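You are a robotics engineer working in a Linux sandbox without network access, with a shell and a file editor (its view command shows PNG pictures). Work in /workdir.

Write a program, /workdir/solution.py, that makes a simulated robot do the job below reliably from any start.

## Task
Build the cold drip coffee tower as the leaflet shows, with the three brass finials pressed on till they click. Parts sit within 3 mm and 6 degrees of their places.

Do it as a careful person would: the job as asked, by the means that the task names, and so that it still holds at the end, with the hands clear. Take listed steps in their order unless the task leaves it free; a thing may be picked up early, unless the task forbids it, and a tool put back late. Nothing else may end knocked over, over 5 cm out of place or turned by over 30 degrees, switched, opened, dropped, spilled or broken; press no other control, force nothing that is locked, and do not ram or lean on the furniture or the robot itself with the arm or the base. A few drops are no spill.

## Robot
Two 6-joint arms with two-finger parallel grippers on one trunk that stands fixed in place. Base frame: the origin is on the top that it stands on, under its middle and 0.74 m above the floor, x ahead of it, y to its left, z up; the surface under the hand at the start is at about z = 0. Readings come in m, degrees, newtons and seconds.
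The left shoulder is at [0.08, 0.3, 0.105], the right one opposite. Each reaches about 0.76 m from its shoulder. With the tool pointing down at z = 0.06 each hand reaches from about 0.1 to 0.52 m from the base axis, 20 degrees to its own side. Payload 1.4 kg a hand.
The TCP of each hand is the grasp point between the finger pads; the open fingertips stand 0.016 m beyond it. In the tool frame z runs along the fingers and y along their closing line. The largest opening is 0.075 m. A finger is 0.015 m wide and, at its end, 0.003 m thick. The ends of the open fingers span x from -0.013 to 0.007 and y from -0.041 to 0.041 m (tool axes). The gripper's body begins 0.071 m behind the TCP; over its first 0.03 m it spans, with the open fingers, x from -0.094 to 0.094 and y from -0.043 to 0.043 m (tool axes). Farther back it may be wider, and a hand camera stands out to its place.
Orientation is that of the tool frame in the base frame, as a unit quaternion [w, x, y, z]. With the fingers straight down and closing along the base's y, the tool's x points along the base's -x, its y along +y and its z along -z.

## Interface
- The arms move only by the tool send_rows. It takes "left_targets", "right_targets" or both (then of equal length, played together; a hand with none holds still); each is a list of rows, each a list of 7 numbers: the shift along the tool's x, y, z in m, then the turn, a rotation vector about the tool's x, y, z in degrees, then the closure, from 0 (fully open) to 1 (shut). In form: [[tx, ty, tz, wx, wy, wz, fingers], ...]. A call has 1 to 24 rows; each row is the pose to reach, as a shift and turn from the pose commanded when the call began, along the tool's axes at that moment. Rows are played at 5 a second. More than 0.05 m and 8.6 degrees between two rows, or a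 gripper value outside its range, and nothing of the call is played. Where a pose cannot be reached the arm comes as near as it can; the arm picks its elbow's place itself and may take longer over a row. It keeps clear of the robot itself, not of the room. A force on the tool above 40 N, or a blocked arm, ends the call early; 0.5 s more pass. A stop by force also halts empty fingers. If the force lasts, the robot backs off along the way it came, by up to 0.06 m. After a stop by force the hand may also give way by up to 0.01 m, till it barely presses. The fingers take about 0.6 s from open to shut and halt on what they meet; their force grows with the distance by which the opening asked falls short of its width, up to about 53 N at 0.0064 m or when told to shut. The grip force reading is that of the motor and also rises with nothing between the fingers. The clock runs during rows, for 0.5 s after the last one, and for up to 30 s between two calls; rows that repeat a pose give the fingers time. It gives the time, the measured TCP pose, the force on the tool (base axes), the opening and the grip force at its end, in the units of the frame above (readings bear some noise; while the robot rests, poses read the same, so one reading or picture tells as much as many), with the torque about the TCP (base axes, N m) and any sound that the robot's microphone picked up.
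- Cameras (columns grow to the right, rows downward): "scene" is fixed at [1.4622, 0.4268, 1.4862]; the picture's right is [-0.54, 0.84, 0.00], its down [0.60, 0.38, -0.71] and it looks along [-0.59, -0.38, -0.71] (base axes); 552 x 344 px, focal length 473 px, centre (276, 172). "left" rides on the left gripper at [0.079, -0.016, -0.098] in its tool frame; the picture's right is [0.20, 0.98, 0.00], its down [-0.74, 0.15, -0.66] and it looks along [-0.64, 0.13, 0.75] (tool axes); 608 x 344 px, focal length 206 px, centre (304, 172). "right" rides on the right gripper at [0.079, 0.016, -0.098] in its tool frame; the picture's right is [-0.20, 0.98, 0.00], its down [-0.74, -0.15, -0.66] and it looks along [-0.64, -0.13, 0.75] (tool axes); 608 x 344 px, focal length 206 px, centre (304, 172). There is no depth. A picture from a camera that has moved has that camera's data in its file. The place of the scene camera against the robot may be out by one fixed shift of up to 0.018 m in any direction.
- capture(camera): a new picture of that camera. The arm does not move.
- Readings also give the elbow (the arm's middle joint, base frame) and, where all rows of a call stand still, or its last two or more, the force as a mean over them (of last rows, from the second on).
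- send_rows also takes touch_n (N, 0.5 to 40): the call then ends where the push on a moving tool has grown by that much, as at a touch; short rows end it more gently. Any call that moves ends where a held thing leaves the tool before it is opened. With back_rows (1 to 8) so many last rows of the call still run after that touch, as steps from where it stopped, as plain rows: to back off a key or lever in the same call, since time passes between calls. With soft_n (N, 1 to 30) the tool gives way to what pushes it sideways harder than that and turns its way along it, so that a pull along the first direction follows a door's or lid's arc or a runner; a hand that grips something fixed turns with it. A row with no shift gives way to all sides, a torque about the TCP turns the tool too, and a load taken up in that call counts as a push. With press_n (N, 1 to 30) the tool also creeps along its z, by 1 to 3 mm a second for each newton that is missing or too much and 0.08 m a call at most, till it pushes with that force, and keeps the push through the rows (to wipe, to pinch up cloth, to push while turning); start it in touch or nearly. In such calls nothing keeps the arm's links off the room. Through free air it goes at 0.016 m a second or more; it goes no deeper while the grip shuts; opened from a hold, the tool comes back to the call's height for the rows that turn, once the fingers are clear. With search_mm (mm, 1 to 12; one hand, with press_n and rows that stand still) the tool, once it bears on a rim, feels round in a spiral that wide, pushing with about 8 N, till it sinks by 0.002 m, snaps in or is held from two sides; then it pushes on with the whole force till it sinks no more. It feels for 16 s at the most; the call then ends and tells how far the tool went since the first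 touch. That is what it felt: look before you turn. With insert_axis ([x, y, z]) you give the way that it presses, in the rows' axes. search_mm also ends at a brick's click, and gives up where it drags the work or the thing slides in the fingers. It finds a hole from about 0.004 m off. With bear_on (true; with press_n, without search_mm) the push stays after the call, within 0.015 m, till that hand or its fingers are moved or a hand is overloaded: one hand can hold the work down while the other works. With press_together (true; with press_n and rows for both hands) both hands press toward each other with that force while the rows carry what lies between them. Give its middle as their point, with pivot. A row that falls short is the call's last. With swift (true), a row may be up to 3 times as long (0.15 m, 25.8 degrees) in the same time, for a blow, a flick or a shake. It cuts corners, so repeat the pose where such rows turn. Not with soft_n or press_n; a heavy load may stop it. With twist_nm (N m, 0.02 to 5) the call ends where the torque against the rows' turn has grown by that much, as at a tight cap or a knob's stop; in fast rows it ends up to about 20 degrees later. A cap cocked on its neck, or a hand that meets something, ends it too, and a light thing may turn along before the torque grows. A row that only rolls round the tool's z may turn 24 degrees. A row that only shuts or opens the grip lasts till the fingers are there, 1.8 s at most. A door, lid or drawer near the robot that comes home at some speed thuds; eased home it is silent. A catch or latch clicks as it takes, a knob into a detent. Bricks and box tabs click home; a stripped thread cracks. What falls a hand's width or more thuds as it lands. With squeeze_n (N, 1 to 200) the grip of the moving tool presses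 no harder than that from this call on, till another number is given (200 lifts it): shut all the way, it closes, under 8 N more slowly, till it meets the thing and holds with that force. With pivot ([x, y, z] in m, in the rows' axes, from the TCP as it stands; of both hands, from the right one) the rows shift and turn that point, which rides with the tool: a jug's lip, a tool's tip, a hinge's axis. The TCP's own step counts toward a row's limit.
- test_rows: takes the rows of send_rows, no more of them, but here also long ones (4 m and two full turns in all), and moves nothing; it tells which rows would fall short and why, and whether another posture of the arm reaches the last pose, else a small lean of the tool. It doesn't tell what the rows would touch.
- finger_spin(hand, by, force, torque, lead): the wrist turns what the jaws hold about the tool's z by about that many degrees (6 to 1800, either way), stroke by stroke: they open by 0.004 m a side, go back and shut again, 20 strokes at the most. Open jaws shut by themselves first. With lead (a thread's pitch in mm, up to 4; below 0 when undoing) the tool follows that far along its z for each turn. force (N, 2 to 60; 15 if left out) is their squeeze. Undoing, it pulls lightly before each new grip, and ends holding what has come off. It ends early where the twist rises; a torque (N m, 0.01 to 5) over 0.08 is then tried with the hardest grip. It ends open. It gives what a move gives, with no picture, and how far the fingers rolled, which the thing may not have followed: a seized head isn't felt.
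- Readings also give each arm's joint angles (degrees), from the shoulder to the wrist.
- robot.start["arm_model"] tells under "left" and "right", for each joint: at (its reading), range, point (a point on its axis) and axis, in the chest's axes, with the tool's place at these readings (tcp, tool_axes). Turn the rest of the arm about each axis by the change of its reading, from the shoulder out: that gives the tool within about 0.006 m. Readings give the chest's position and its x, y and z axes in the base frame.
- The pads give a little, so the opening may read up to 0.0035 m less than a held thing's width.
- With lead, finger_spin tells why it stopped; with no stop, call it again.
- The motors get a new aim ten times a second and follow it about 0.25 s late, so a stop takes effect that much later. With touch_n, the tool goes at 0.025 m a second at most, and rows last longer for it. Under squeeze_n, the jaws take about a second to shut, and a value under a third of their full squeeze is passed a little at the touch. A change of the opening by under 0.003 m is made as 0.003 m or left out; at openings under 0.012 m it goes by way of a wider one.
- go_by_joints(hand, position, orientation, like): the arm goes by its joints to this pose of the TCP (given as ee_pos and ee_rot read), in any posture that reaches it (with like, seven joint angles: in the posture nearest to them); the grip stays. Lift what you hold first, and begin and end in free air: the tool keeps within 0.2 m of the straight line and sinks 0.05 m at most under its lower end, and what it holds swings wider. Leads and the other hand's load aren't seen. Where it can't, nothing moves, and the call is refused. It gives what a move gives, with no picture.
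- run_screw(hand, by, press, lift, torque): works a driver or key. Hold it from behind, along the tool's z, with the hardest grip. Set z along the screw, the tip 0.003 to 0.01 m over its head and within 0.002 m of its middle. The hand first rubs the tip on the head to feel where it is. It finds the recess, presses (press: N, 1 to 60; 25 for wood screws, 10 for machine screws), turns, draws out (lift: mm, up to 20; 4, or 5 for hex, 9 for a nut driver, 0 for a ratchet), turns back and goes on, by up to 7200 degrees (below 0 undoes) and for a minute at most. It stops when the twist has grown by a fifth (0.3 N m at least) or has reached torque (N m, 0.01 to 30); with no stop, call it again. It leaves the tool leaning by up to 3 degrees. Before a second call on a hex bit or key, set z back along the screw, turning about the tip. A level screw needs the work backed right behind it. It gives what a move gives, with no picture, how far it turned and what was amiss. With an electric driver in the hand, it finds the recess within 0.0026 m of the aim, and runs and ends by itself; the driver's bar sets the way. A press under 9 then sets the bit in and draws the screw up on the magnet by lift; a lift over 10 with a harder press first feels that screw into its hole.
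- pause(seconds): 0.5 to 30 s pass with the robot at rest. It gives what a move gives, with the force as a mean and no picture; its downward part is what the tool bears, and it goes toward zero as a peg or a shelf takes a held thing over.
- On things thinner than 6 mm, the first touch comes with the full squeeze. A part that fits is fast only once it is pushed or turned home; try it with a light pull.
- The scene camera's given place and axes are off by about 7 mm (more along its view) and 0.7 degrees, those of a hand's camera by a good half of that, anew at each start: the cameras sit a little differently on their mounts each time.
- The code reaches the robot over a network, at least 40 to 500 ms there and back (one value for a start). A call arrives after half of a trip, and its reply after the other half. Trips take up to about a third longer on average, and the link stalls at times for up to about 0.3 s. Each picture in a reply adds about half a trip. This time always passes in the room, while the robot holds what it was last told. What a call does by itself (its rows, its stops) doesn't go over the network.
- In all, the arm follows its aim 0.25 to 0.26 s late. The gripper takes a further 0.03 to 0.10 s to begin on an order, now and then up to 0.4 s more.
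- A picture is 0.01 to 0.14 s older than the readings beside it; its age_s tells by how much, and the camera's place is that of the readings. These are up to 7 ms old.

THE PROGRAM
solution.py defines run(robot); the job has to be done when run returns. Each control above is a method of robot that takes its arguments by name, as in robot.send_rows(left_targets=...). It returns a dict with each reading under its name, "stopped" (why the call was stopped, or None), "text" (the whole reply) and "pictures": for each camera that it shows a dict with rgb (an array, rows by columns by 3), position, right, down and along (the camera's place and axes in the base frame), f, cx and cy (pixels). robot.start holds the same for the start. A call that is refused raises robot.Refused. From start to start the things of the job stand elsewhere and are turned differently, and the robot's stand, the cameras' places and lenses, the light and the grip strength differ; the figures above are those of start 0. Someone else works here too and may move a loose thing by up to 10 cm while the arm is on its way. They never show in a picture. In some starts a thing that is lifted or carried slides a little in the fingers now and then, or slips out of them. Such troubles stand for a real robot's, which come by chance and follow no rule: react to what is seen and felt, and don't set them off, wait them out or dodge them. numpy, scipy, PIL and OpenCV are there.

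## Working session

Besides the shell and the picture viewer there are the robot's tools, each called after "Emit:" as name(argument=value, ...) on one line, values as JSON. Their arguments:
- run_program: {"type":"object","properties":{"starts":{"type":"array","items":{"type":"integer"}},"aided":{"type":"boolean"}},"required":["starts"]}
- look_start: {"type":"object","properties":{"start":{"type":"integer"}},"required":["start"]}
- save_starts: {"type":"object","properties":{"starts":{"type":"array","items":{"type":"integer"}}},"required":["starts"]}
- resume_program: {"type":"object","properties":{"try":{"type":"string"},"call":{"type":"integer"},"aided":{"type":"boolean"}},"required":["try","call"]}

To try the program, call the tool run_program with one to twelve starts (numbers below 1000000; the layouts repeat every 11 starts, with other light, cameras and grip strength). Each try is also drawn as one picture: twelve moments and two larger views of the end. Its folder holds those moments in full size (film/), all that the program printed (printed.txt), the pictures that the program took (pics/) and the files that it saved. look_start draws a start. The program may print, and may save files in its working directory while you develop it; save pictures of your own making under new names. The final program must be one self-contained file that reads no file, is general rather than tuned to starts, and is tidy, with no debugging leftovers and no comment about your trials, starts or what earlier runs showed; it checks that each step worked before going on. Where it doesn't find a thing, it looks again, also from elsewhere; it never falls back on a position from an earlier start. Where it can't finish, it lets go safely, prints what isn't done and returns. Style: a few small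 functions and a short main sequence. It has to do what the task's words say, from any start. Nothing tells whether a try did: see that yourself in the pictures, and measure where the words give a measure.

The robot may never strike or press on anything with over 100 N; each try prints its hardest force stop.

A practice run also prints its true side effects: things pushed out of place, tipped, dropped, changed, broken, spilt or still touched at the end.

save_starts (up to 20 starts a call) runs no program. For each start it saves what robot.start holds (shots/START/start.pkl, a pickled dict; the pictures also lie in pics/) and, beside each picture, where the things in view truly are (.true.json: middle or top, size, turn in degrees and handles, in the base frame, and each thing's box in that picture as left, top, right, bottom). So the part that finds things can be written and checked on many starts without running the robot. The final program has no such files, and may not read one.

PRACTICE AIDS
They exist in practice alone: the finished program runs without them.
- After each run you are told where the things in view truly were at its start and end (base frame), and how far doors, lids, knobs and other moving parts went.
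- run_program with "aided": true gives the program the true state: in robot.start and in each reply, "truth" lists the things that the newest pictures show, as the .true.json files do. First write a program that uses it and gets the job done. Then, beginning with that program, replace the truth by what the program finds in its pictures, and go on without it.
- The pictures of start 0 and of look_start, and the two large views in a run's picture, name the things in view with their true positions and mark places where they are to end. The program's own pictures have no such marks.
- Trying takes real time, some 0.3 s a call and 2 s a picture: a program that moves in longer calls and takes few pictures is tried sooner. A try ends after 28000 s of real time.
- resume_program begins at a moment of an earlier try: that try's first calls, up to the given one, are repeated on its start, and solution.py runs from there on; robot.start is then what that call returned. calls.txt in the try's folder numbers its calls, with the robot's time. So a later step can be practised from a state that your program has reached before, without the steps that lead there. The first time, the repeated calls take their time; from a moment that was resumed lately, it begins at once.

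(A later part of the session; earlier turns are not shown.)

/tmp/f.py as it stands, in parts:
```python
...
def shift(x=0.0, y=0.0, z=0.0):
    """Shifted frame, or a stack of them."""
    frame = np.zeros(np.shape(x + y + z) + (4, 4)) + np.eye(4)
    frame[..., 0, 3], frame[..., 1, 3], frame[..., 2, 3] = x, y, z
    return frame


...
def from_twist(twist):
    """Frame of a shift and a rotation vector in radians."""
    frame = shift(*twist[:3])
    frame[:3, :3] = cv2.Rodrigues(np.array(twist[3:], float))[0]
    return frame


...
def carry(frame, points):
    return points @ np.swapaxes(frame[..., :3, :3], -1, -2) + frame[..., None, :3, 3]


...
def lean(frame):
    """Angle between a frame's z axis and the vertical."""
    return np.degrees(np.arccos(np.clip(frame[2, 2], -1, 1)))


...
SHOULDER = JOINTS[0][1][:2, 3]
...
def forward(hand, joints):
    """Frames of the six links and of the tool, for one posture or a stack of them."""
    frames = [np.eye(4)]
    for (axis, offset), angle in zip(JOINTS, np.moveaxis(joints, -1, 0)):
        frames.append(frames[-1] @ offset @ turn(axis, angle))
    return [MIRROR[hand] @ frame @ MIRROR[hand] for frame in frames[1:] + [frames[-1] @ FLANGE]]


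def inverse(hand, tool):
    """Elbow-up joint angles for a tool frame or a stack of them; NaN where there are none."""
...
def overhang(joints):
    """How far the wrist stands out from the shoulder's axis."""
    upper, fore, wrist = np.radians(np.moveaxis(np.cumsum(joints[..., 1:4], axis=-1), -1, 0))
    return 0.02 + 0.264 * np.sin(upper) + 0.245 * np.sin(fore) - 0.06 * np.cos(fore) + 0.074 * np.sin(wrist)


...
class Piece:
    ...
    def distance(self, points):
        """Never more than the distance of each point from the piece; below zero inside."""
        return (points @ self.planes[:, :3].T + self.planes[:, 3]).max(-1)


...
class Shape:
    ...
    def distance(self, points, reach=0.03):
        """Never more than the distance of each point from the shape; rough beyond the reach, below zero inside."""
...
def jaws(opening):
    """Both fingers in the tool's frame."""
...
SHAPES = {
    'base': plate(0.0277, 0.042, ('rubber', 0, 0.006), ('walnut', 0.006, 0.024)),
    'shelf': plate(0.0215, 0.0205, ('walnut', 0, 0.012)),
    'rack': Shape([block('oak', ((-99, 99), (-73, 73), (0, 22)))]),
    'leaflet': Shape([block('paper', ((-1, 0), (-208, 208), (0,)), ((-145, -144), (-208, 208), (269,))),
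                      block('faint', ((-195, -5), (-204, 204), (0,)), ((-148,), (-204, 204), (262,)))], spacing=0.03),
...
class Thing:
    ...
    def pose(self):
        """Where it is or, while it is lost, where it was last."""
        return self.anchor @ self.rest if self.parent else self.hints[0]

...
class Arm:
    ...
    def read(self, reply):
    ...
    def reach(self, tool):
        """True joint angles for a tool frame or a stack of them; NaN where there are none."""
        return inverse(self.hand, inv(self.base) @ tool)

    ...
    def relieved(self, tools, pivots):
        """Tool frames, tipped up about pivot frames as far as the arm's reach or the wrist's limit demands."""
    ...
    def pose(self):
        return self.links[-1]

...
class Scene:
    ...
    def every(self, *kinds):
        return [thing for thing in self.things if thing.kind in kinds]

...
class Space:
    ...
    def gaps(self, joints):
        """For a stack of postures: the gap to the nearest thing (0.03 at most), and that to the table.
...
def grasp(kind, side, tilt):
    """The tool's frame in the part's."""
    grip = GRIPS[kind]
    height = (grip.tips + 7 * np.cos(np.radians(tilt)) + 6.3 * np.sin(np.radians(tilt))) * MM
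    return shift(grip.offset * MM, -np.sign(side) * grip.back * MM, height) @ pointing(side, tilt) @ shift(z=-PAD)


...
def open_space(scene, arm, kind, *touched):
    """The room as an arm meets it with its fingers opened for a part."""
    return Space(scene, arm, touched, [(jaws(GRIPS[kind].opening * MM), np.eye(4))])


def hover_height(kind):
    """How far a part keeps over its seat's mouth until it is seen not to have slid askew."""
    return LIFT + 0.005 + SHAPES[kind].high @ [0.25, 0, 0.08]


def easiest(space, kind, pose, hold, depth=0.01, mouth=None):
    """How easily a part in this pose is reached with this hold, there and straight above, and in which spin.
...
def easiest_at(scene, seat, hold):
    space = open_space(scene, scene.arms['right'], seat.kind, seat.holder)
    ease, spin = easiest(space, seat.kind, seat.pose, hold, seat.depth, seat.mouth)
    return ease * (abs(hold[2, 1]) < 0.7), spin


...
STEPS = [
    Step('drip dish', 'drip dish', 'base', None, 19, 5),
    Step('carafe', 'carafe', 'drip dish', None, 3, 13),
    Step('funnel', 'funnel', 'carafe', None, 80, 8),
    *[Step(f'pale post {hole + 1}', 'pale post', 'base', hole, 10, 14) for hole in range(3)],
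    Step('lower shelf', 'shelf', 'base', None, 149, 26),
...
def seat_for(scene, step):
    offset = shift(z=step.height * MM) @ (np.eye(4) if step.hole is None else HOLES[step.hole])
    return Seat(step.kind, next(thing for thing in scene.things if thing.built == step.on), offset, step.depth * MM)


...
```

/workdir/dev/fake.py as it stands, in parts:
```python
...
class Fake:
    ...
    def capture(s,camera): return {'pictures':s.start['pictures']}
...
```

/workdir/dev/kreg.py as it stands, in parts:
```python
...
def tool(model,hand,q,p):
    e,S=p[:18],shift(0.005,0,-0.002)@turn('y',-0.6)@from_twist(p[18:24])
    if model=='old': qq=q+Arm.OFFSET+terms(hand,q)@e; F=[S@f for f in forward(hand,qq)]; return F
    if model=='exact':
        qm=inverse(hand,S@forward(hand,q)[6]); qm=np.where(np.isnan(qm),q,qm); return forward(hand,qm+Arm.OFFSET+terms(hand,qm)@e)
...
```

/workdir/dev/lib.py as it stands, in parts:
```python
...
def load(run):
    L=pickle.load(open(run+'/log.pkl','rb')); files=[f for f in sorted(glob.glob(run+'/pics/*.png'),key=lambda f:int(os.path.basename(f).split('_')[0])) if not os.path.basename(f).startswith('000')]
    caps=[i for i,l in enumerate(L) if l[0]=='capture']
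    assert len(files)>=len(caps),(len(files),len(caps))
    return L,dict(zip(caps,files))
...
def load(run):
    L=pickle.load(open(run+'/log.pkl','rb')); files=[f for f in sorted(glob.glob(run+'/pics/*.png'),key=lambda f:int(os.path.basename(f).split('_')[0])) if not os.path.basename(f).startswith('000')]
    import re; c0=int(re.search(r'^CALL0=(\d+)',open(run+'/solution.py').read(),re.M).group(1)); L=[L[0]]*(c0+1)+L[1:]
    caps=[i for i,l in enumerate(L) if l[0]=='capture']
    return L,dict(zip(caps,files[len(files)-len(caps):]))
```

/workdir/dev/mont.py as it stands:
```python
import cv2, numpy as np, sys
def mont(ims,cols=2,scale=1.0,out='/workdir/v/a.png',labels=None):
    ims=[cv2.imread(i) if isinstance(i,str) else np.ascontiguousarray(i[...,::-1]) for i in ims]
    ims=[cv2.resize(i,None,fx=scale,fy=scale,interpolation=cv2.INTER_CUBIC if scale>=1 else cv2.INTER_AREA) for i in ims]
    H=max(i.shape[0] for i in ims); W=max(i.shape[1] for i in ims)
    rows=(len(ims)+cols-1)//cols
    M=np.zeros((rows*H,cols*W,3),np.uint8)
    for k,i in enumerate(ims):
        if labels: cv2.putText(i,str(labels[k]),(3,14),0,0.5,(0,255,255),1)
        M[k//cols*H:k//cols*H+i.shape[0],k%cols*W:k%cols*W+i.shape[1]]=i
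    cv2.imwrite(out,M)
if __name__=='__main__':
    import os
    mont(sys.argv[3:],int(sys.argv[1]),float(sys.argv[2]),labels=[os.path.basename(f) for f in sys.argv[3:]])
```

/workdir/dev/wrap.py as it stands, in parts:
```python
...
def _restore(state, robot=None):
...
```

```bash
cd /workdir; cat > /tmp/q2.py <<'EOF'
exec(open('/workdir/dev/lib.py').read())
def say(*a): pass
np.set_printoptions(suppress=True,linewidth=220,precision=0)
for run in sorted(glob.glob('runs/045_*')+glob.glob('runs/049_*')+glob.glob('runs/036_*')):
    f=glob.glob(run+'/snap/step19_*.pkl')
    if not f: continue
    sc=_restore(pickle.load(open(f[0],'rb'))); arm=sc.arms['right']; seat=seat_for(sc,STEPS[19]); part,=sc.every('needle')
    print(run,'r=%.3f'%norm(seat.pose[:2,3]-SHOULDER),'needle r=%.3f'%norm(part.pose[:2,3]-SHOULDER))
    for tilt in (80,85,88,91,94):
        hold=grasp('needle',90,tilt); placing,spin=easiest_at(sc,seat,hold)
        picking,sp=easiest(open_space(sc,arm,'needle',part,part.parent),'needle',part.pose,hold)
        out=[]
        for h in (0.004,hover_height('needle')):
            up=seat.pose@shift(z=seat.depth+h); tool=arm.relieved(up@spin@hold,up); j=arm.reach(tool)
            out+=[j,round(1000*overhang(j)),round(lean(tool@inv(hold)),1)]
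        g=open_space(sc,arm,'needle',part,part.parent).gaps(arm.reach(part.pose@sp@hold)[None])
        print('   ',tilt,'pick %.2f (gap %.0f h %.0f) place %.2f'%(picking,1000*g[0][0],1000*g[1][0],placing),*out)
EOF
OMP_NUM_THREADS=1 python3 /tmp/q2.py 2>&1 | head -90
```

```text
runs/036_start63 r=0.245 needle r=0.390
    80 pick 1.20 (gap 30 h 36) place 0.64 [ 13. -23.  56.  68.  89.   0.] 72 0.2 [ 13. -12.  33.  79.  89.   0.] 72 0.2
    85 pick 1.20 (gap 30 h 24) place 0.62 [ 33. -29.  68.  58. 116.   3.] 71 0.2 [ 33. -21.  51.  66. 116.   3.] 71 0.2
    88 pick 1.20 (gap 30 h 17) place 0.62 [-12. -32.  74.  51.  54.  -1.] 72 0.2 [-12. -25.  60.  58.  54.  -1.] 73 0.2
    91 pick 1.18 (gap 30 h 10) place 0.60 [-13. -35.  80.  45.  53.   1.] 70 0.2 [-13. -29.  67.  51.  53.   1.] 71 0.2
    94 pick 1.17 (gap 29 h 4) place 0.53 [ -9. -39.  85.  39.  59.   2.] 65 0.2 [ -9. -33.  74.  45.  59.   2.] 66 0.2
runs/036_start64 r=0.233 needle r=0.414
    80 pick 1.20 (gap 30 h 34) place 0.66 [ 14. -23.  57.  68. 104.   3.] 74 0.5 [ 14. -12.  34.  79. 104.   3.] 74 0.5
    85 pick 1.20 (gap 30 h 22) place 0.65 [-18. -29.  68.  57.  58.  -3.] 74 0.5 [-18. -21.  53.  65.  58.  -3.] 75 0.5
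    88 pick 1.18 (gap 27 h 15) place 0.64 [-23. -32.  75.  51.  51.  -2.] 75 0.5 [-23. -25.  61.  58.  51.  -2.] 76 0.5
    91 pick 1.14 (gap 21 h 8) place 0.61 [ 35. -35.  80.  45. 133.   0.] 75 0.5 [ 34. -29.  68.  51. 132.   0.] 76 0.5
    94 pick 1.10 (gap 30 h 4) place 0.53 [ 39. -37.  86.  36. 139.  -3.] 78 0.5 [ 39. -32.  75.  42. 139.  -3.] 79 0.5
runs/036_start67 r=0.254 needle r=0.394
    80 pick 1.20 (gap 30 h 35) place 0.60 [-47. -15.  42.  83.  32. -19.] 80 0.8 [-47.  -9.  26.  88.  33. -18.] 62 5.9
    85 pick 1.20 (gap 30 h 23) place 0.60 [-49. -25.  60.  65.  31. -11.] 72 0.8 [-48. -16.  41.  75.  32. -10.] 72 0.8
    88 pick 1.17 (gap 27 h 16) place 0.60 [-51. -30.  69.  56.  29.  -6.] 71 0.8 [-51. -22.  53.  64.  29.  -6.] 71 0.8
    91 pick 1.13 (gap 21 h 9) place 0.58 [-53. -34.  77.  46.  27.  -1.] 70 0.8 [-52. -27.  63.  53.  27.  -1.] 70 0.8
    94 pick 1.09 (gap 16 h 3) place 0.42 [-58. -37.  86.  30.  18.   9.] 81 0.8 [-58. -31.  74.  36.  18.   9.] 80 0.8
runs/036_start69 r=0.261 needle r=0.389
    80 pick 1.20 (gap 30 h 35) place 0.66 [  0. -18.  57.  63.  90.   0.] 116 0.3 [ 0. -7. 34. 74. 90.  0.] 117 0.3
    85 pick 1.20 (gap 30 h 23) place 0.66 [  0. -25.  69.  52.  91.   0.] 110 0.3 [  0. -17.  53.  61.  90.   0.] 110 0.3
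    88 pick 1.19 (gap 29 h 16) place 0.66 [  1. -28.  75.  47.  91.   0.] 107 0.3 [  0. -21.  61.  54.  90.   0.] 107 0.3
    91 pick 1.17 (gap 30 h 9) place 0.64 [  1. -31.  80.  41.  91.   0.] 104 0.3 [  1. -25.  68.  48.  91.   0.] 105 0.3
    94 pick 1.16 (gap 30 h 3) place 0.55 [  1. -34.  86.  36.  91.   0.] 102 0.3 [  1. -28.  74.  42.  91.   0.] 103 0.3
runs/036_start75 r=0.232 needle r=0.413
    80 pick 1.20 (gap 30 h 34) place 0.68 [ -9. -23.  58.  67.  71.  -4.] 76 0.7 [ -8. -12.  36.  79.  71.  -4.] 77 0.7
    85 pick 1.20 (gap 30 h 22) place 0.67 [-19. -29.  69.  58.  57.  -4.] 76 0.7 [-18. -21.  53.  65.  57.  -4.] 77 0.7
    88 pick 1.18 (gap 27 h 15) place 0.66 [-24. -32.  75.  51.  50.  -3.] 77 0.7 [-23. -25.  61.  58.  50.  -3.] 78 0.7
    91 pick 1.14 (gap 21 h 9) place 0.66 [-28. -35.  81.  44.  43.  -0.] 80 0.7 [-28. -29.  69.  50.  43.  -0.] 80 0.7
    94 pick 1.10 (gap 30 h 4) place 0.56 [ 38. -38.  87.  36. 137.  -4.] 78 0.7 [ 38. -32.  76.  42. 137.  -4.] 78 0.7
runs/036_start78 r=0.222 needle r=0.393
    80 pick 1.20 (gap 30 h 34) place 0.14 [-43. -21.  43.  92.  22. -29.] 29 5.9 [-43. -18.  32.  93.  23. -28.] 5 13.6
    85 pick 1.20 (gap 30 h 22) place 0.21 [-48. -25.  53.  82.  18. -20.] 41 0.3 [-48. -14.  30.  92.  18. -19.] 37 1.2
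    88 pick 1.17 (gap 27 h 15) place 0.16 [-50. -32.  65.  67.  17. -10.] 34 0.3 [-49. -24.  48.  75.  18. -10.] 34 0.3
    91 pick 1.13 (gap 21 h 9) place 0.09 [-51. -39.  75.  53.  18.  -0.] 28 0.3 [-50. -31.  62.  59.  19.  -0.] 28 0.3
    94 pick 1.09 (gap 15 h 2) place -0.04 [ 75. -44.  83.  41. 158.  -9.] 20 0.3 [ 75. -38.  72.  47. 158.  -9.] 21 0.3
runs/045_start85 r=0.238 needle r=0.385
    80 pick 1.20 (gap 30 h 35) place 0.65 [ 29. -23.  56.  68. 113.   5.] 73 0.3 [ 29. -11.  33.  80. 113.   5.] 74 0.3
    85 pick 1.20 (gap 30 h 23) place 0.64 [-16. -29.  68.  58.  48.  -4.] 77 0.3 [-16. -21.  52.  66.  48.  -4.] 77 0.3
    88 pick 1.19 (gap 30 h 16) place 0.64 [-18. -32.  75.  51.  47.  -2.] 75 0.3 [-18. -25.  61.  58.  47.  -2.] 75 0.3
    91 pick 1.18 (gap 30 h 9) place 0.61 [-19. -35.  81.  44.  45.   1.] 73 0.3 [-19. -29.  68.  50.  45.   1.] 73 0.3
    94 pick 1.17 (gap 30 h 3) place 0.53 [-16. -39.  86.  38.  50.   4.] 67 0.3 [-16. -33.  75.  44.  50.   4.] 68 0.3
runs/045_start86 r=0.243 needle r=0.418
    80 pick 1.20 (gap 30 h 34) place 0.64 [  2. -23.  58.  66.  88.  -0.] 83 0.8 [  2. -12.  36.  77.  88.  -0.] 84 0.8
    85 pick 1.20 (gap 30 h 22) place 0.64 [  2. -29.  69.  56.  88.  -0.] 77 0.8 [  2. -21.  54.  64.  88.  -0.] 78 0.8
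    88 pick 1.18 (gap 27 h 16) place 0.64 [  2. -32.  75.  51.  88.  -0.] 74 0.8 [  2. -26.  61.  58.  88.  -0.] 75 0.8
    91 pick 1.14 (gap 21 h 9) place 0.62 [  2. -36.  81.  45.  88.   0.] 71 0.8 [  2. -29.  68.  52.  88.   0.] 72 0.8
    94 pick 1.10 (gap 30 h 4) place 0.52 [ 40. -35.  87.  33. 146.  -4.] 99 0.8 [ 40. -30.  76.  39. 146.  -4.] 99 0.8
runs/045_start87 r=0.267 needle r=0.410
    80 pick 1.20 (gap 30 h 34) place 0.66 [  3. -19.  56.  64.  89.  -0.] 104 0.2 [ 3. -8. 33. 76. 89. -0.] 105 0.2
    85 pick 1.20 (gap 30 h 22) place 0.66 [  3. -26.  68.  54.  89.  -0.] 98 0.2 [  3. -18.  52.  62.  89.  -0.] 99 0.2
    88 pick 1.18 (gap 28 h 15) place 0.66 [  3. -29.  74.  48.  89.  -0.] 95 0.2 [  3. -22.  60.  55.  89.  -0.] 96 0.2
    91 pick 1.14 (gap 22 h 8) place 0.64 [  3. -32.  80.  43.  89.  -0.] 93 0.2 [  3. -26.  67.  49.  89.  -0.] 93 0.2
    94 pick 1.10 (gap 29 h 3) place 0.55 [ 22. -34.  85.  36. 118.  -2.] 98 0.2 [ 22. -29.  74.  42. 118.  -2.] 98 0.2
runs/045_start88 r=0.232 needle r=0.364
    80 pick 1.20 (gap 30 h 35) place 0.63 [-22. -16.  45.  81.  32. -17.] 81 0.1 [-22. -12.  32.  85.  32. -17.] 64 5.6
    85 pick 1.20 (gap 30 h 23) place 0.63 [-23. -26.  63.  64.  31.  -9.] 73 0.1 [-23. -17.  44.  73.  31.  -9.] 73 0.1
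    88 pick 1.19 (gap 28 h 16) place 0.62 [-28. -30.  71.  55.  25.  -5.] 77 0.1 [-27. -22.  56.  62.  25.  -5.] 77 0.1
    91 pick 1.15 (gap 23 h 10) place 0.60 [-27. -35.  79.  45.  27.   2.] 71 0.1 [-27. -28.  66.  51.  27.   2.] 71 0.1
    94 pick 1.12 (gap 19 h 3) place 0.51 [-26. -39.  85.  36.  30.   7.] 64 0.1 [-26. -33.  74.  42.  30.   6.] 64 0.1
runs/045_start89 r=0.230 needle r=0.389
    80 pick 1.20 (gap 30 h 34) place 0.45 [-35. -16.  40.  92.  22. -29.] 62 3.6 [-34. -15.  32.  91.  23. -29.] 35 12.3
    85 pick 1.20 (gap 30 h 22) place 0.58 [-39. -21.  53.  81.  16. -23.] 72 0.3 [-39. -10.  29.  92.  17. -22.] 69 0.9
    88 pick 1.17 (gap 27 h 15) place 0.51 [-40. -29.  66.  64.  16. -12.] 66 0.3 [-40. -21.  50.  72.  17. -11.] 66 0.3
    91 pick 1.13 (gap 21 h 9) place 0.46 [-41. -35.  77.  49.  17.  -1.] 59 0.3 [-40. -29.  64.  55.  18.  -1.] 59 0.3
    94 pick 1.09 (gap 15 h 2) place 0.38 [-41. -40.  85.  36.  19.   8.] 53 0.3 [-40. -34.  74.  42.  20.   7.] 53 0.3
runs/045_start90 r=0.255 needle r=0.402
    80 pick 1.20 (gap 30 h 34) place 0.67 [  2. -20.  57.  65.  88.  -0.] 102 0.1 [ 2. -9. 34. 76. 88. -0.] 102 0.1
    85 pick 1.20 (gap 30 h 22) place 0.67 [  2. -26.  68.  54.  88.  -0.] 95 0.1 [  2. -19.  53.  63.  88.  -0.] 96 0.1
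    88 pick 1.16 (gap 27 h 15) place 0.67 [  2. -30.  74.  49.  88.   0.] 92 0.1 [  2. -23.  61.  56.  88.   0.] 93 0.1
    91 pick 1.12 (gap 21 h 9) place 0.64 [ 13. -33.  80.  43. 106.   0.] 92 0.1 [ 13. -26.  68.  49. 106.   0.] 93 0.1
    94 pick 1.08 (gap 15 h 2) place 0.55 [ 32. -33.  86.  33. 137.  -3.] 110 0.1 [ 32. -27.  74.  39. 136.  -3.] 110 0.1
runs/045_start91 r=0.244 needle r=0.387
    80 pick 1.20 (gap 30 h 35) place 0.66 [  8. -21.  58.  64.  88.  -0.] 100 0.3 [  8. -10.  37.  75.  88.  -0.] 101 0.3
    85 pick 1.20 (gap 30 h 22) place 0.66 [  8. -27.  70.  54.  88.  -0.] 94 0.3 [  8. -20.  54.  62.  88.  -0.] 95 0.3
    88 pick 1.18 (gap 30 h 16) place 0.66 [  7. -30.  76.  49.  88.  -0.] 91 0.3 [  7. -24.  62.  55.  88.  -0.] 92 0.3
    91 pick 1.17 (gap 30 h 9) place 0.64 [  7. -34.  81.  43.  88.   0.] 88 0.3 [  7. -27.  69.  49.  88.   0.] 89 0.3
    94 pick 1.16 (gap 29 h 3) place 0.54 [ 44. -32.  87.  30. 148.  -4.] 123 0.3 [ 44. -26.  76.  36. 148.  -4.] 123 0.3
runs/045_start92 r=0.244 needle r=0.407
    80 pick 1.20 (gap 30 h 35) place 0.64 [  1. -22.  56.  68.  88.  -0.] 78 0.5 [  1. -11.  33.  80.  88.  -0.] 79 0.5
    85 pick 1.20 (gap 30 h 23) place 0.63 [ -8. -29.  68.  58.  75.  -2.] 74 0.5 [ -8. -21.  52.  66.  75.  -2.] 75 0.5
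    88 pick 1.19 (gap 29 h 16) place 0.62 [-18. -32.  74.  52.  61.  -2.] 75 0.5 [-17. -25.  60.  59.  62.  -2.] 76 0.5
    91 pick 1.15 (gap 23 h 9) place 0.62 [-19. -35.  80.  46.  60.  -0.] 73 0.5 [-18. -28.  67.  52.  61.  -0.] 74 0.5
    94 pick 1.11 (gap 17 h 3) place 0.55 [-15. -38.  85.  41.  66.   1.] 68 0.5 [-15. -32.  73.  46.  66.   1.] 69 0.5
runs/049_start100 r=0.220 needle r=0.396
    80 pick 1.20 (gap 30 h 34) place 0.22 [ 64. -17.  40.  92. 153.  23.] 48 1.3 [ 64. -20.  36.  87. 153.  22.] 15 11.6
    85 pick 1.20 (gap 30 h 22) place 0.31 [ 71. -25.  55.  80. 161.  18.] 49 0.9 [ 70. -12.  30.  92. 160.  17.] 50 0.9
    88 pick 1.17 (gap 27 h 15) place 0.30 [ 74. -30.  64.  69. 165.  12.] 48 0.9 [ 74. -22.  48.  77. 164.  11.] 49 0.9
    91 pick 1.13 (gap 21 h 9) place 0.22 [ 75. -37.  75.  53. 164.   1.] 42 0.9 [ 75. -30.  62.  60. 164.   1.] 42 0.9
    94 pick 1.09 (gap 15 h 2) place 0.15 [ 76. -42.  84.  40. 162.  -9.] 35 0.9 [ 75. -36.  72.  46. 162.  -8.] 36 0.9
```

```bash
cd /workdir; cat > solution.py <<'EOF'
def run(robot):
    print(robot.start['text'][:1500])
    for c in ('scene','right','left'): robot.capture(camera=c)
EOF
```

```text
(no output)
```

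Emit:
resume_program(try="048_start100", call=706)

```text
start 100: the program ran to its end; ended at 1311 s after 3 calls; force stops 0; side effects: none; picture: runs/051_start100/film.png
truly, at the start (base frame, m): tower base middle [0.219, -0.272, 0.012], turned 81.0 degrees; drip dish middle [0.428, -0.171, 0.008], turned 99.0 degrees; small carafe middle [0.303, -0.104, 0.044], turned 74.0 degrees; white funnel middle [0.204, -0.096, 0.012], turned 115.0 degrees; pale post middle [0.241, -0.617, 0.091], turned 99.0 degrees; dark post middle [0.249, -0.667, 0.091], turned 99.0 degrees; pale post middle [0.191, -0.625, 0.091], turned 99.0 degrees; dark post middle [0.199, -0.675, 0.091], turned 99.0 degrees; pale post middle [0.142, -0.633, 0.091], turned 99.0 degrees; dark post middle [0.15, -0.683, 0.091], turned 99.0 degrees; tower shelf middle [0.403, -0.516, 0.006], turned 101.0 degrees; tower shelf middle [0.165, -0.475, 0.006], turned 93.0 degrees; coffee cylinder middle [0.436, 0.003, 0.048], turned 103.0 degrees; steel filter middle [0.335, 0.007, 0.031], turned 76.0 degrees; red spreader middle [0.189, 0.018, 0.01], turned 89.0 degrees; water globe middle [0.397, 0.11, 0.049], turned 104.0 degrees
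truly, at the end (base frame, m): tower base middle [0.257, -0.254, 0.012], turned 61.0 degrees; drip dish middle [0.272, -0.261, 0.027], turned 86.0 degrees; small carafe middle [0.272, -0.262, 0.066], turned 45.0 degrees; pale post middle [0.273, -0.329, 0.093], turned 94.0 degrees; dark post middle [0.273, -0.329, 0.23], turned -120.0 degrees; pale post middle [0.33, -0.226, 0.093], turned 107.0 degrees; dark post middle [0.33, -0.226, 0.23], turned -119.0 degrees; pale post middle [0.212, -0.229, 0.093], turned -177.0 degrees; dark post middle [0.212, -0.228, 0.23], turned -89.0 degrees; tower shelf middle [0.272, -0.278, 0.282], turned -179.0 degrees; tower shelf middle [0.257, -0.253, 0.155], turned 61.0 degrees; coffee cylinder middle [0.271, -0.261, 0.189], turned 76.0 degrees; steel filter middle [0.272, -0.262, 0.196], turned 48.0 degrees; red spreader middle [0.271, -0.261, 0.239], turned 30.0 degrees; water globe middle [0.397, 0.11, 0.049], turned 104.0 degrees; globe lid middle [0.193, 0.134, 0.009], turned 58.0 degrees
time_s: 1309.8
left_ee_pos: [0.2524, 0.3711, 0.4182]
left_ee_rot: [0.503, -0.162, 0.845, 0.087]
left_ft_force: [-0.3, 0.1, 0.4]
left_ft_torque: [0.01, -0.02, 0.05]
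left_opening: 0.0117
left_grip_force: 0.0
left_joint angles: [-20.4, -25.1, 0.0, 64.1, 79.7, 90.2, 1.2]
left_elbow: [-0.026, 0.2681, 0.3439]
right_ee_pos: [0.3812, 0.1043, 0.1558]
right_ee_rot: [0.49, -0.321, 0.784, 0.205]
right_ft_force: [2.0, -0.9, -0.1]
right_ft_torque: [0.01, 0.03, 0.06]
right_opening: 0.0722
right_grip_force: 0.0
right_joint angles: [53.8, 12.3, 0.0, 105.8, -2.0, 98.0, 4.3]
right_elbow: [0.1052, -0.2381, 0.363]
right joints allow a turn about the tool's z of: [110.0, -120.0]
chest position: [-0.0, 0.0001, 0.1049]
chest axes: [[1.0, 0.0, 0.0], [0.0, 1.0, 0.0], [0.0, 0.0, 1.0]]
stops so far: 1
stopped in row 17 (right hand): the arm was blocked; the commanded pose is now the measured one
```

```bash
cd /workdir; ls runs/051_start100/pics runs/051_start100/film; python3 dev/mont.py 2 1.3 $(ls runs/051_start100/pics/*.png | tail -3); grep -l "blocked" runs/*/printed.txt runs/*/say.txt 2>/dev/null
```

```text
runs/051_start100/film:
00_0s.png
01_45s.png
02_88s.png
03_160s.png
04_231s.png
05_331s.png
06_463s.png
07_638s.png
08_881s.png
09_1032s.png
10_1208s.png
11_1311s.png

runs/051_start100/pics:
763_scene.json
763_scene.png
764_right.json
764_right.png
765_left.json
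765_left.png
runs/017_start5/printed.txt
runs/019_start6/printed.txt
runs/022_start23/printed.txt
runs/024_start23/printed.txt
runs/024_start27/printed.txt
runs/035_start56/printed.txt
runs/037_start78/printed.txt
runs/039_start78/printed.txt
runs/048_start100/printed.txt
runs/051_start100/printed.txt
runs/022_start23/say.txt
runs/024_start23/say.txt
runs/024_start27/say.txt
runs/035_start56/say.txt
runs/037_start78/say.txt
runs/039_start78/say.txt
```

View /workdir/v/a.png

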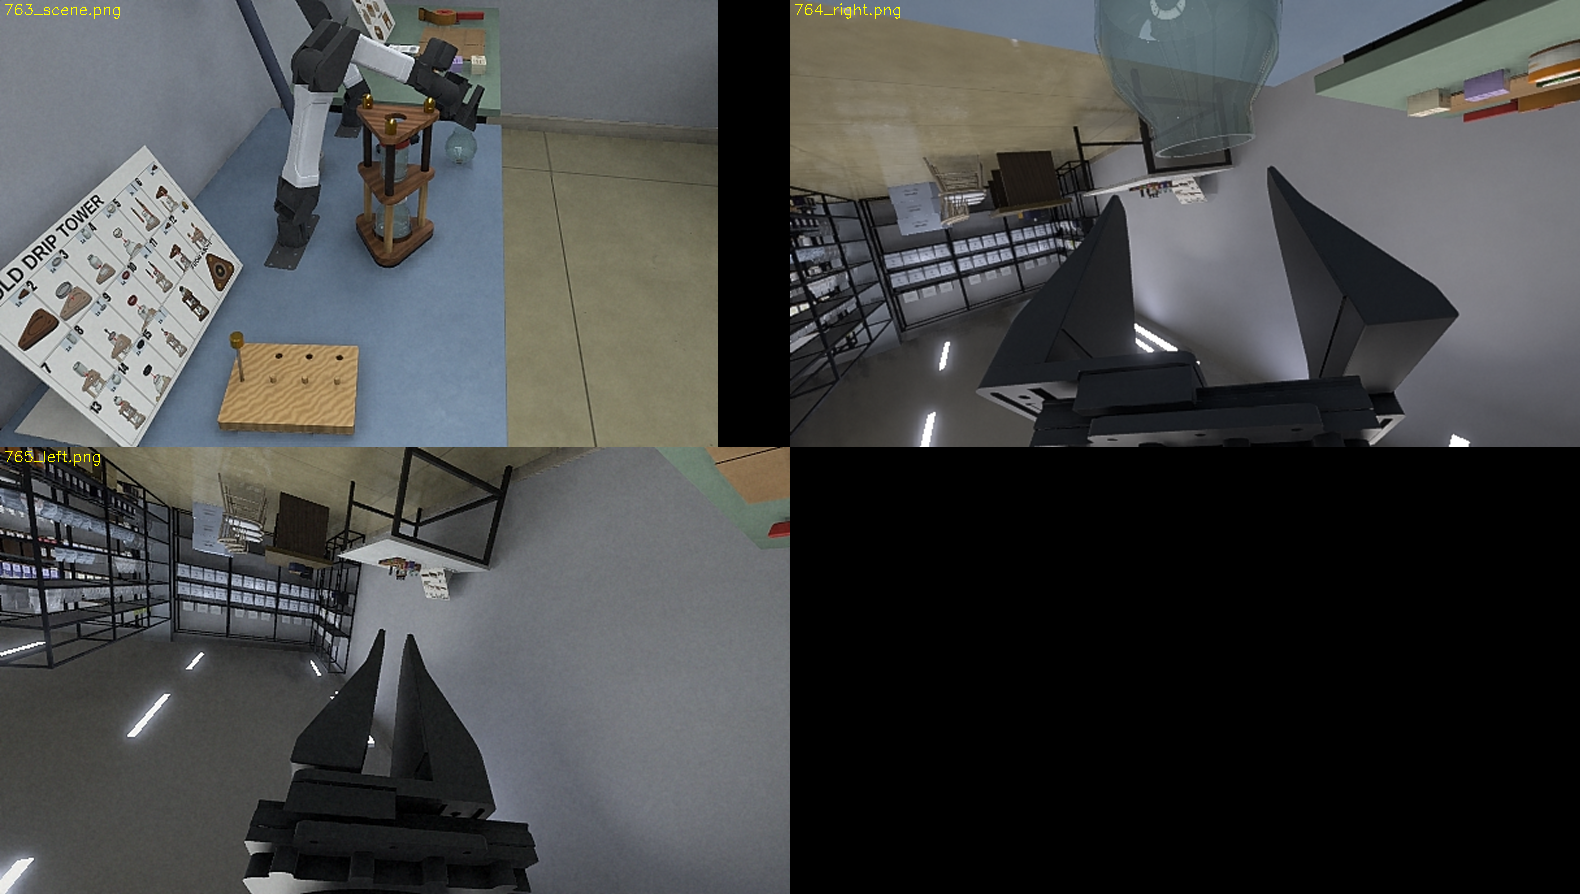

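```bash
cd /workdir; grep -h "STOPPED.*blocked" -B2 runs/035_start56/say.txt runs/037_start78/say.txt runs/039_start78/say.txt | cut -c1-190; cat > /tmp/q3.py <<'EOF'
exec(open('/workdir/dev/lib.py').read())
np.set_printoptions(suppress=True,linewidth=220,precision=0)
for run in ('035_start56','037_start78','039_start78'):
    L=pickle.load(open(f'runs/{run}/log.pkl','rb'))
    for i,(n,kw,r) in enumerate(L):
        if n=='send_rows' and r['stopped'] and 'blocked' in r['stopped']:
            h='right' if 'right_targets' in kw else 'left'; J=lambda r:np.array(r[h+'_joint angles'])[[0,1,3,4,5,6]]
            k=max(k for k in range(i) if h+'_joint angles' in L[k][2]); j0=J(L[k][2]); T=forward(h,j0)[6]
            Q=inverse(h,np.array([T@from_twist(np.r_[w[:3],np.radians(w[3:6])]) for w in kw[h+'_targets']]))
            print(run,i,h,len(Q),r['stopped'][:30],'from',j0,'at',J(r),'F',r[h+'_ft_force'],'dt',r['time_s']-L[k][2]['time_s'])
            row=int(r['stopped'].split()[3])
            for m in range(max(row-4,0),min(row+1,len(Q))): print('     row',m+1,Q[m],round(1000*np.nan_to_num(overhang(Q[m]))))
EOF
OMP_NUM_THREADS=1 python3 /tmp/q3.py
```

```text
[739 1157s 1034r] pick [ nan 0.77] [ 1.2  2.2 13.6  3.5  1.4 -0.6]
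[741 1159s 1035r] closed 0.0187 [-0.1 -1.  -0.6 -7.   3.2  1.5]
[744 1164s 1038r] STOPPED stopped in row 9 (right hand): the arm was blocked; the commanded pose is now the measured one
--
[853 1273s 687r] near [ nan 0.67 0.92 0.57] [ -3.5  -1.2 115.4] 0.3 sd [1.7 1.5 1. ] lag [ 1.8 -0.2  1.1 -0.1  1.3 -1.6]
[856 1277s 692r] TARGET 140 1 [ 55.2 -32.3  64.8  54.2 139.9  -5.6] 0.03370510883054258
[857 1279s 694r] STOPPED stopped in row 5 (right hand): the arm was blocked; the commanded pose is now the measured one
--
[868 1302s 712r] slide? [0.43 0.44 0.42 0.38 0.21 0.43 0.1  0.15] -4.7
[868 1302s 712r] w [ nan 0.54 0.7  0.27] [ -4.   11.1 144. ] 4.7 sd [7.5 6.3 4.2] lag [-1.   0.7 -2.4  6.6  0.   4.6]
[869 1305s 714r] STOPPED stopped in row 4 (right hand): the arm was blocked; the commanded pose is now the measured one
--
[964 1390s 810r] near [ nan 0.57 0.85 0.7 ] [  0.2  -2.8 116.8] 0.3 sd [2.  1.9 1.3] lag [-0.7  0.1 -1.4  4.1 -0.8  3.5]
[966 1393s 812r] TARGET 140 1 [ 56.7 -33.1  69.9  45.9 141.8  -9.8] 0.048016874013365116
[967 1396s 813r] STOPPED stopped in row 5 (right hand): the arm was blocked; the commanded pose is now the measured one
--
[751 1169s 7r] pick [ nan 0.77] [ -0.1   1.4  14.3  -1.5  10.  -22.6]
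[753 1171s 8r] closed 0.0187 [ 1.5 -1.2 -0.1  1.3 -5.   1.5]
[755 1175s 10r] STOPPED stopped in row 9 (right hand): the arm was blocked; the commanded pose is now the measured one
--
[764 1192s 19r] scene [ 80.7 -16.7  31.   81.3 169.4  18. ] [-4.9  0.4 -1.8 -0.9 -5.1 -0.5] None
[768 1195s 22r] scene [ 49.5 -23.3  52.8  49.4 138.7  -8.1] [-3.2  0.9 -2.7  3.  -2.8  3.4] None
[769 1197s 23r] STOPPED stopped in row 4 (right hand): the arm was blocked; the commanded pose is now the measured one
--
[848 1241s 59r] scene [ 69.5 -26.1  61.9  37.  159.8 -13.3] [-0.5 -1.   0.6 -0.8  0.  -0. ] None
[852 1243s 61r] scene [ 73.6 -26.2  54.7  46.9 159.   -8.7] [-0.4 -0.7  1.   0.5  0.1 -0.5] None
[853 1245s 62r] STOPPED stopped in row 6 (right hand): the arm was blocked; the commanded pose is now the measured one
035_start56 744 right 9 stopped in row 9 (right hand): from [-93. -13. 159. -59.  78.  -3.] at [-93. -20. 154. -45.  78.  -3.] F [-0.7, -0.5, 0.1] dt 2.900000000000091
     row 6 [-93. -19. 155. -50.  78.  -3.] 222
     row 7 [-93. -20. 154. -49.  78.  -3.] 222
     row 8 [-93. -20. 154. -47.  79.  -3.] 222
     row 9 [-93. -21. 153. -46.  79.  -3.] 221
037_start78 114 right 5 stopped in row 5 (right hand): from [ 66. -31.  66.  39. 156. -11.] at [ 54. -31.  62.  53. 140.  -5.] F [-0.5, -0.5, 1.9] dt 2.2000000000000455
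     row 2 [ 61. -31.  65.  42. 149.  -9.] 40
     row 3 [ 57. -31.  64.  44. 144.  -8.] 36
     row 4 [ 54. -31.  63.  46. 140.  -8.] 33
     row 5 [ 52. -31.  63.  47. 137.  -7.] 31
037_start78 126 right 4 stopped in row 4 (right hand): from [ 68. -32.  68.  34. 158. -15.] at [ 63. -31.  63.  55. 155.   2.] F [-2.5, 1.6, 1.8] dt 3.0
     row 1 [ 67. -32.  67.  38. 157. -12.] 46
     row 2 [ 65. -32.  67.  42. 156.  -8.] 45
     row 3 [ 64. -32.  67.  46. 155.  -5.] 45
     row 4 [ 63. -32.  66.  49. 154.  -2.] 44
037_start78 224 right 5 stopped in row 5 (right hand): from [ 66. -33.  72.  27. 156. -22.] at [ 58. -32.  68.  39. 143. -13.] F [-1.5, 0.7, 1.6] dt 2.099999999999909
     row 2 [ 62. -32.  70.  31. 150. -19.] 50
     row 3 [ 60. -32.  69.  33. 146. -18.] 46
     row 4 [ 58. -32.  68.  35. 143. -16.] 44
     row 5 [ 57. -32.  67.  36. 141. -16.] 42
039_start78 12 right 9 stopped in row 9 (right hand): from [-90. -14. 159. -59.  86.  -2.] at [-90. -21. 154. -45.  87.  -2.] F [-0.4, -0.8, 0.3] dt 2.900000000000091
     row 6 [-90. -19. 155. -50.  86.  -2.] 220
     row 7 [-90. -20. 155. -48.  86.  -2.] 220
     row 8 [-90. -21. 154. -47.  86.  -2.] 220
     row 9 [-90. -22. 153. -46.  86.  -2.] 219
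039_start78 26 right 4 stopped in row 4 (right hand): from [ 50. -23.  53.  49. 139.  -8.] at [ 65. -28.  57.  48. 155. -10.] F [-2.8, 0.9, -5.1] dt 2.300000000000182
     row 1 [ 53. -24.  54.  50. 142.  -8.] 52
     row 2 [ 58. -26.  55.  49. 147.  -9.] 45
     row 3 [ 62. -27.  56.  49. 150.  -9.] 39
     row 4 [ 62. -27.  56.  49. 151.  -9.] 39
039_start78 110 right 6 stopped in row 6 (right hand): from [ 74. -26.  55.  47. 159.  -9.] at [ 50. -23.  55.  53. 143.  -1.] F [1.0, -1.8, 2.5] dt 2.7000000000000455
     row 3 [ 62. -25.  56.  46. 153.  -7.] 57
     row 4 [ 58. -24.  56.  46. 151.  -6.] 64
     row 5 [ 55. -23.  56.  46. 150.  -6.] 69
     row 6 [ 54. -23.  56.  46. 149.  -5.] 71
```

```bash
cd /workdir; for f in runs/0{2[5-9],3*,4*}_*/printed.txt; do grep -h "is not where it was" $f | sed "s|^|$(echo $f | cut -d/ -f2) |"; done | grep -vE "(finial|post) [123]: the (finial|pale post|dark post) is|shelf: the shelf" | awk -F': the ' '{split($1,a," "); n=$1; sub(/^[^ ]+ /,"",n); if (index($2,n)!=1) print}' | uniq -c
cat > /tmp/q4.py <<'EOF'
exec(open('/workdir/dev/lib.py').read())
import re
out=collections.defaultdict(list)
for f in glob.glob('runs/03*/say.txt')+glob.glob('runs/04*/say.txt'):
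    for blk in open(f).read().split('STEP ')[1:]:
        name=blk.split('\n')[0].rstrip(' 123')
        for m in re.findall(r'\] hover \[([^\]]*)\]',blk):
            v=np.array([float(x) for x in m.split()]); out[name].append(np.fmax(v[0],v[2]))
for k,v in out.items(): print(k,len(v),np.sort(np.nan_to_num(v))[:6])
J=jaws(0.0187)
for tilt in (80,85,87,89):
    print(tilt,1000*SHAPES['lid'].distance(carry(shift(z=-0.087)@grasp('needle',90,tilt),J.dots)).min())
EOF
OMP_NUM_THREADS=1 python3 /tmp/q4.py
```

```text
      1 025_start23 drip dish: the base is not where it was
      1 025_start27 drip dish: the base is not where it was
      8 025_start27 needle: the lid is not where it was
      1 028_start34 drip dish: the base is not where it was
      1 029_start37 drip dish: the base is not where it was
      1 029_start42 finial 1: the shelf is not where it was
      6 031_start50 needle: the lid is not where it was
      1 036_start67 drip dish: the base is not where it was
      1 036_start69 drip dish: the base is not where it was
      1 040_start81 drip dish: the base is not where it was
      5 048_start100 needle: the lid is not where it was
needle 37 [0.   0.   0.12 0.19 0.21 0.24]
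drip dish 27 [0.66 0.67 0.68 0.68 0.68 0.69]
carafe 27 [0.64 0.68 0.68 0.7  0.74 0.75]
funnel 27 [0.66 0.7  0.7  0.7  0.73 0.77]
pale post 84 [0.63 0.66 0.7  0.71 0.73 0.74]
lower shelf 26 [0.44 0.6  0.61 0.66 0.83 0.88]
coffee cylinder 26 [0.68 0.74 0.74 0.75 0.78 0.78]
filter 26 [0.75 0.75 0.77 0.79 0.81 0.81]
spreader 26 [0.65 0.65 0.68 0.7  0.7  0.71]
dark post 78 [0.65 0.67 0.68 0.68 0.69 0.7 ]
upper shelf 26 [0.78 0.81 0.81 0.81 0.82 0.82]
finial 82 [0.8  0.8  0.8  0.81 0.81 0.82]
globe 27 [0.74 0.75 0.76 0.76 0.77 0.78]
lid 27 [0.66 0.66 0.68 0.71 0.73 0.73]
80 2.0000000000000053
85 2.0000000000000155
87 2.000000000000009
89 2.000000000000012
```

```bash
cd /workdir; ls; ls src dev; wc -l src/*; for f in src/*; do cmp $f /tmp/src_bak13/$(basename $f); done; cat dev/final.py | head -80
```

```text
__pycache__
dev
pics
runs
say.txt
shots
solution.py
src
start0
v
dev:
a1.py
a10.py
a11.py
a12.py
a13.py
a14.py
a2.py
a3.py
a4.py
a5.py
a6.py
a7.py
a8.py
a9.py
base0.py
bench.py
bias.py
bl.py
c1.py
c2.py
c3.py
cam.py
cam2.py
ctr.py
cv.py
dry.py
dry2.py
e1.py
e2.py
e3.py
e4.py
e5.py
e6.py
ed.py
ends.py
err.py
err2.py
f1.py
fake.py
fell.py
final.py
final_v1.py
first.py
go.py
hov.py
kin.py
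kreg.py
lag.py
lf.py
lf2.py
lf3.py
lib.py
lids.py
lifts.py
lk.py
lk2.py
lock.py
meas.py
mk.sh
mont.py
moved.py
n1.py
n2.py
n3.py
prof.py
pv.py
r2.py
reach.py
rect.py
refind.py
refind2.py
reobs.py
rep.py
s1.py
s2.py
s3.py
s4.py
shadow.py
shapefit.py
shares.py
show.py
slid.py
slide.py
st.py
sur.py
sur2.py
sur3.py
sv.py
t1.py
t2.py
t3.py
t4.py
t5.py
t6.py
t7.py
t8.py
t9.py
vis0.py
why.py
wrap.py

src:
p1_frames.py
p2_shapes.py
p3_belief.py
p4_vision.py
p5_scene.py
p6_motion.py
p7_finding.py
p8_skills.py
p9_main.py
   154 src/p1_frames.py
   174 src/p2_shapes.py
   216 src/p3_belief.py
   221 src/p4_vision.py
   214 src/p5_scene.py
   103 src/p6_motion.py
   250 src/p7_finding.py
   483 src/p8_skills.py
   172 src/p9_main.py
  1987 total
"""python3 dev/final.py [out]: builds the finished program from src without the development hooks"""
import glob,re,sys,ast,os,builtins
os.chdir('/workdir')
s=''.join(open(f).read() for f in sorted(glob.glob('src/p*.py')))
s='\n'.join(l for l in s.split('\n') if not l.strip().startswith('say(') and not l.endswith('# DEV'))
def sub(a,b,n=1):
    global s
    assert s.count(a)==n,(a,s.count(a)); s=s.replace(a,b)
sub("def inspect(scene, part, seat, tag=''):","def inspect(scene, part, seat):")
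s=re.sub(r"inspect\(scene, part, seat, '\w+'\)","inspect(scene, part, seat)",s)
s,n=re.subn(r"    shares, right = observe\(scene, seat.holder, scene.arms.values\(\), part=part\), scene.worker\n    rel = .*\n    return shares\n","    return observe(scene, seat.holder, scene.arms.values(), part=part)\n",s); assert n==1
sub("    shares = observe(scene, part)\n","    observe(scene, part)\n",2)
sub("    shares = observe(scene, base)\n","    observe(scene, base)\n")
sub(", 180 - lean(hold), picking, placing\n","\n")
sub("part, spin, hold, *info = max","part, spin, hold = max")
sub(", inv(part.pose) @ tool, tilt, force, ease))",", inv(part.pose) @ tool))")
sub("reply = push(scene, arm, part.pose[:3, 3], [0, 0, -force])","push(scene, arm, part.pose[:3, 3], [0, 0, -force])")
sub("    merit, hold = max(options, key=lambda option: option[0])\n","    _, hold = max(options, key=lambda option: option[0])\n")
assert not re.search(r'\bsay\b|DEV|_tb|\btag\b',s)
tree=ast.parse(s)
top={n.name for n in tree.body if isinstance(n,(ast.FunctionDef,ast.ClassDef))}|{t.id for n in tree.body if isinstance(n,ast.Assign) for x in n.targets for t in ast.walk(x) if isinstance(t,ast.Name)}|{(a.asname or a.name) for n in tree.body if isinstance(n,(ast.Import,ast.ImportFrom)) for a in n.names}
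used={n.id for n in ast.walk(tree) if isinstance(n,ast.Name) and isinstance(n.ctx,ast.Load)}
print('unused top',top-used-{'run'})
attrs={n.attr for n in ast.walk(tree) if isinstance(n,ast.Attribute) and isinstance(n.ctx,ast.Load)}
print('unused attrs',{n.attr for n in ast.walk(tree) if isinstance(n,ast.Attribute) and isinstance(n.ctx,ast.Store)}-attrs,{f.name for c in tree.body if isinstance(c,ast.ClassDef) for f in c.body if isinstance(f,ast.FunctionDef) and f.name!='__init__'}-attrs)
for f in [n for c in tree.body for n in ([c] if isinstance(c,ast.FunctionDef) else c.body if isinstance(c,ast.ClassDef) else []) if isinstance(n,ast.FunctionDef)]:
    st={n.id for n in ast.walk(f) if isinstance(n,ast.Name) and isinstance(n.ctx,ast.Store)}|{a.arg for a in ast.walk(f) if isinstance(a,ast.arg)}|{n.name for n in ast.walk(f) if isinstance(n,(ast.FunctionDef,ast.ExceptHandler)) and n is not f and n.name}
    ld={n.id for n in ast.walk(f) if isinstance(n,ast.Name) and isinstance(n.ctx,ast.Load)}
    if st-ld-{'_','self'}: print(f.name,'unused',st-ld-{'_','self'})
    if ld-st-top-set(dir(builtins))-{'FIXED','PLAY'}: print(f.name,'undefined',ld-st-top-set(dir(builtins)))
L=s.split('\n'); print(len(L),'lines; over 130:',[i+1 for i,l in enumerate(L) if len(l)>130],'over 120:',sum(len(l)>120 for l in L))
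open(sys.argv[1] if len(sys.argv)>1 else 'solution.py','w').write(s)
```

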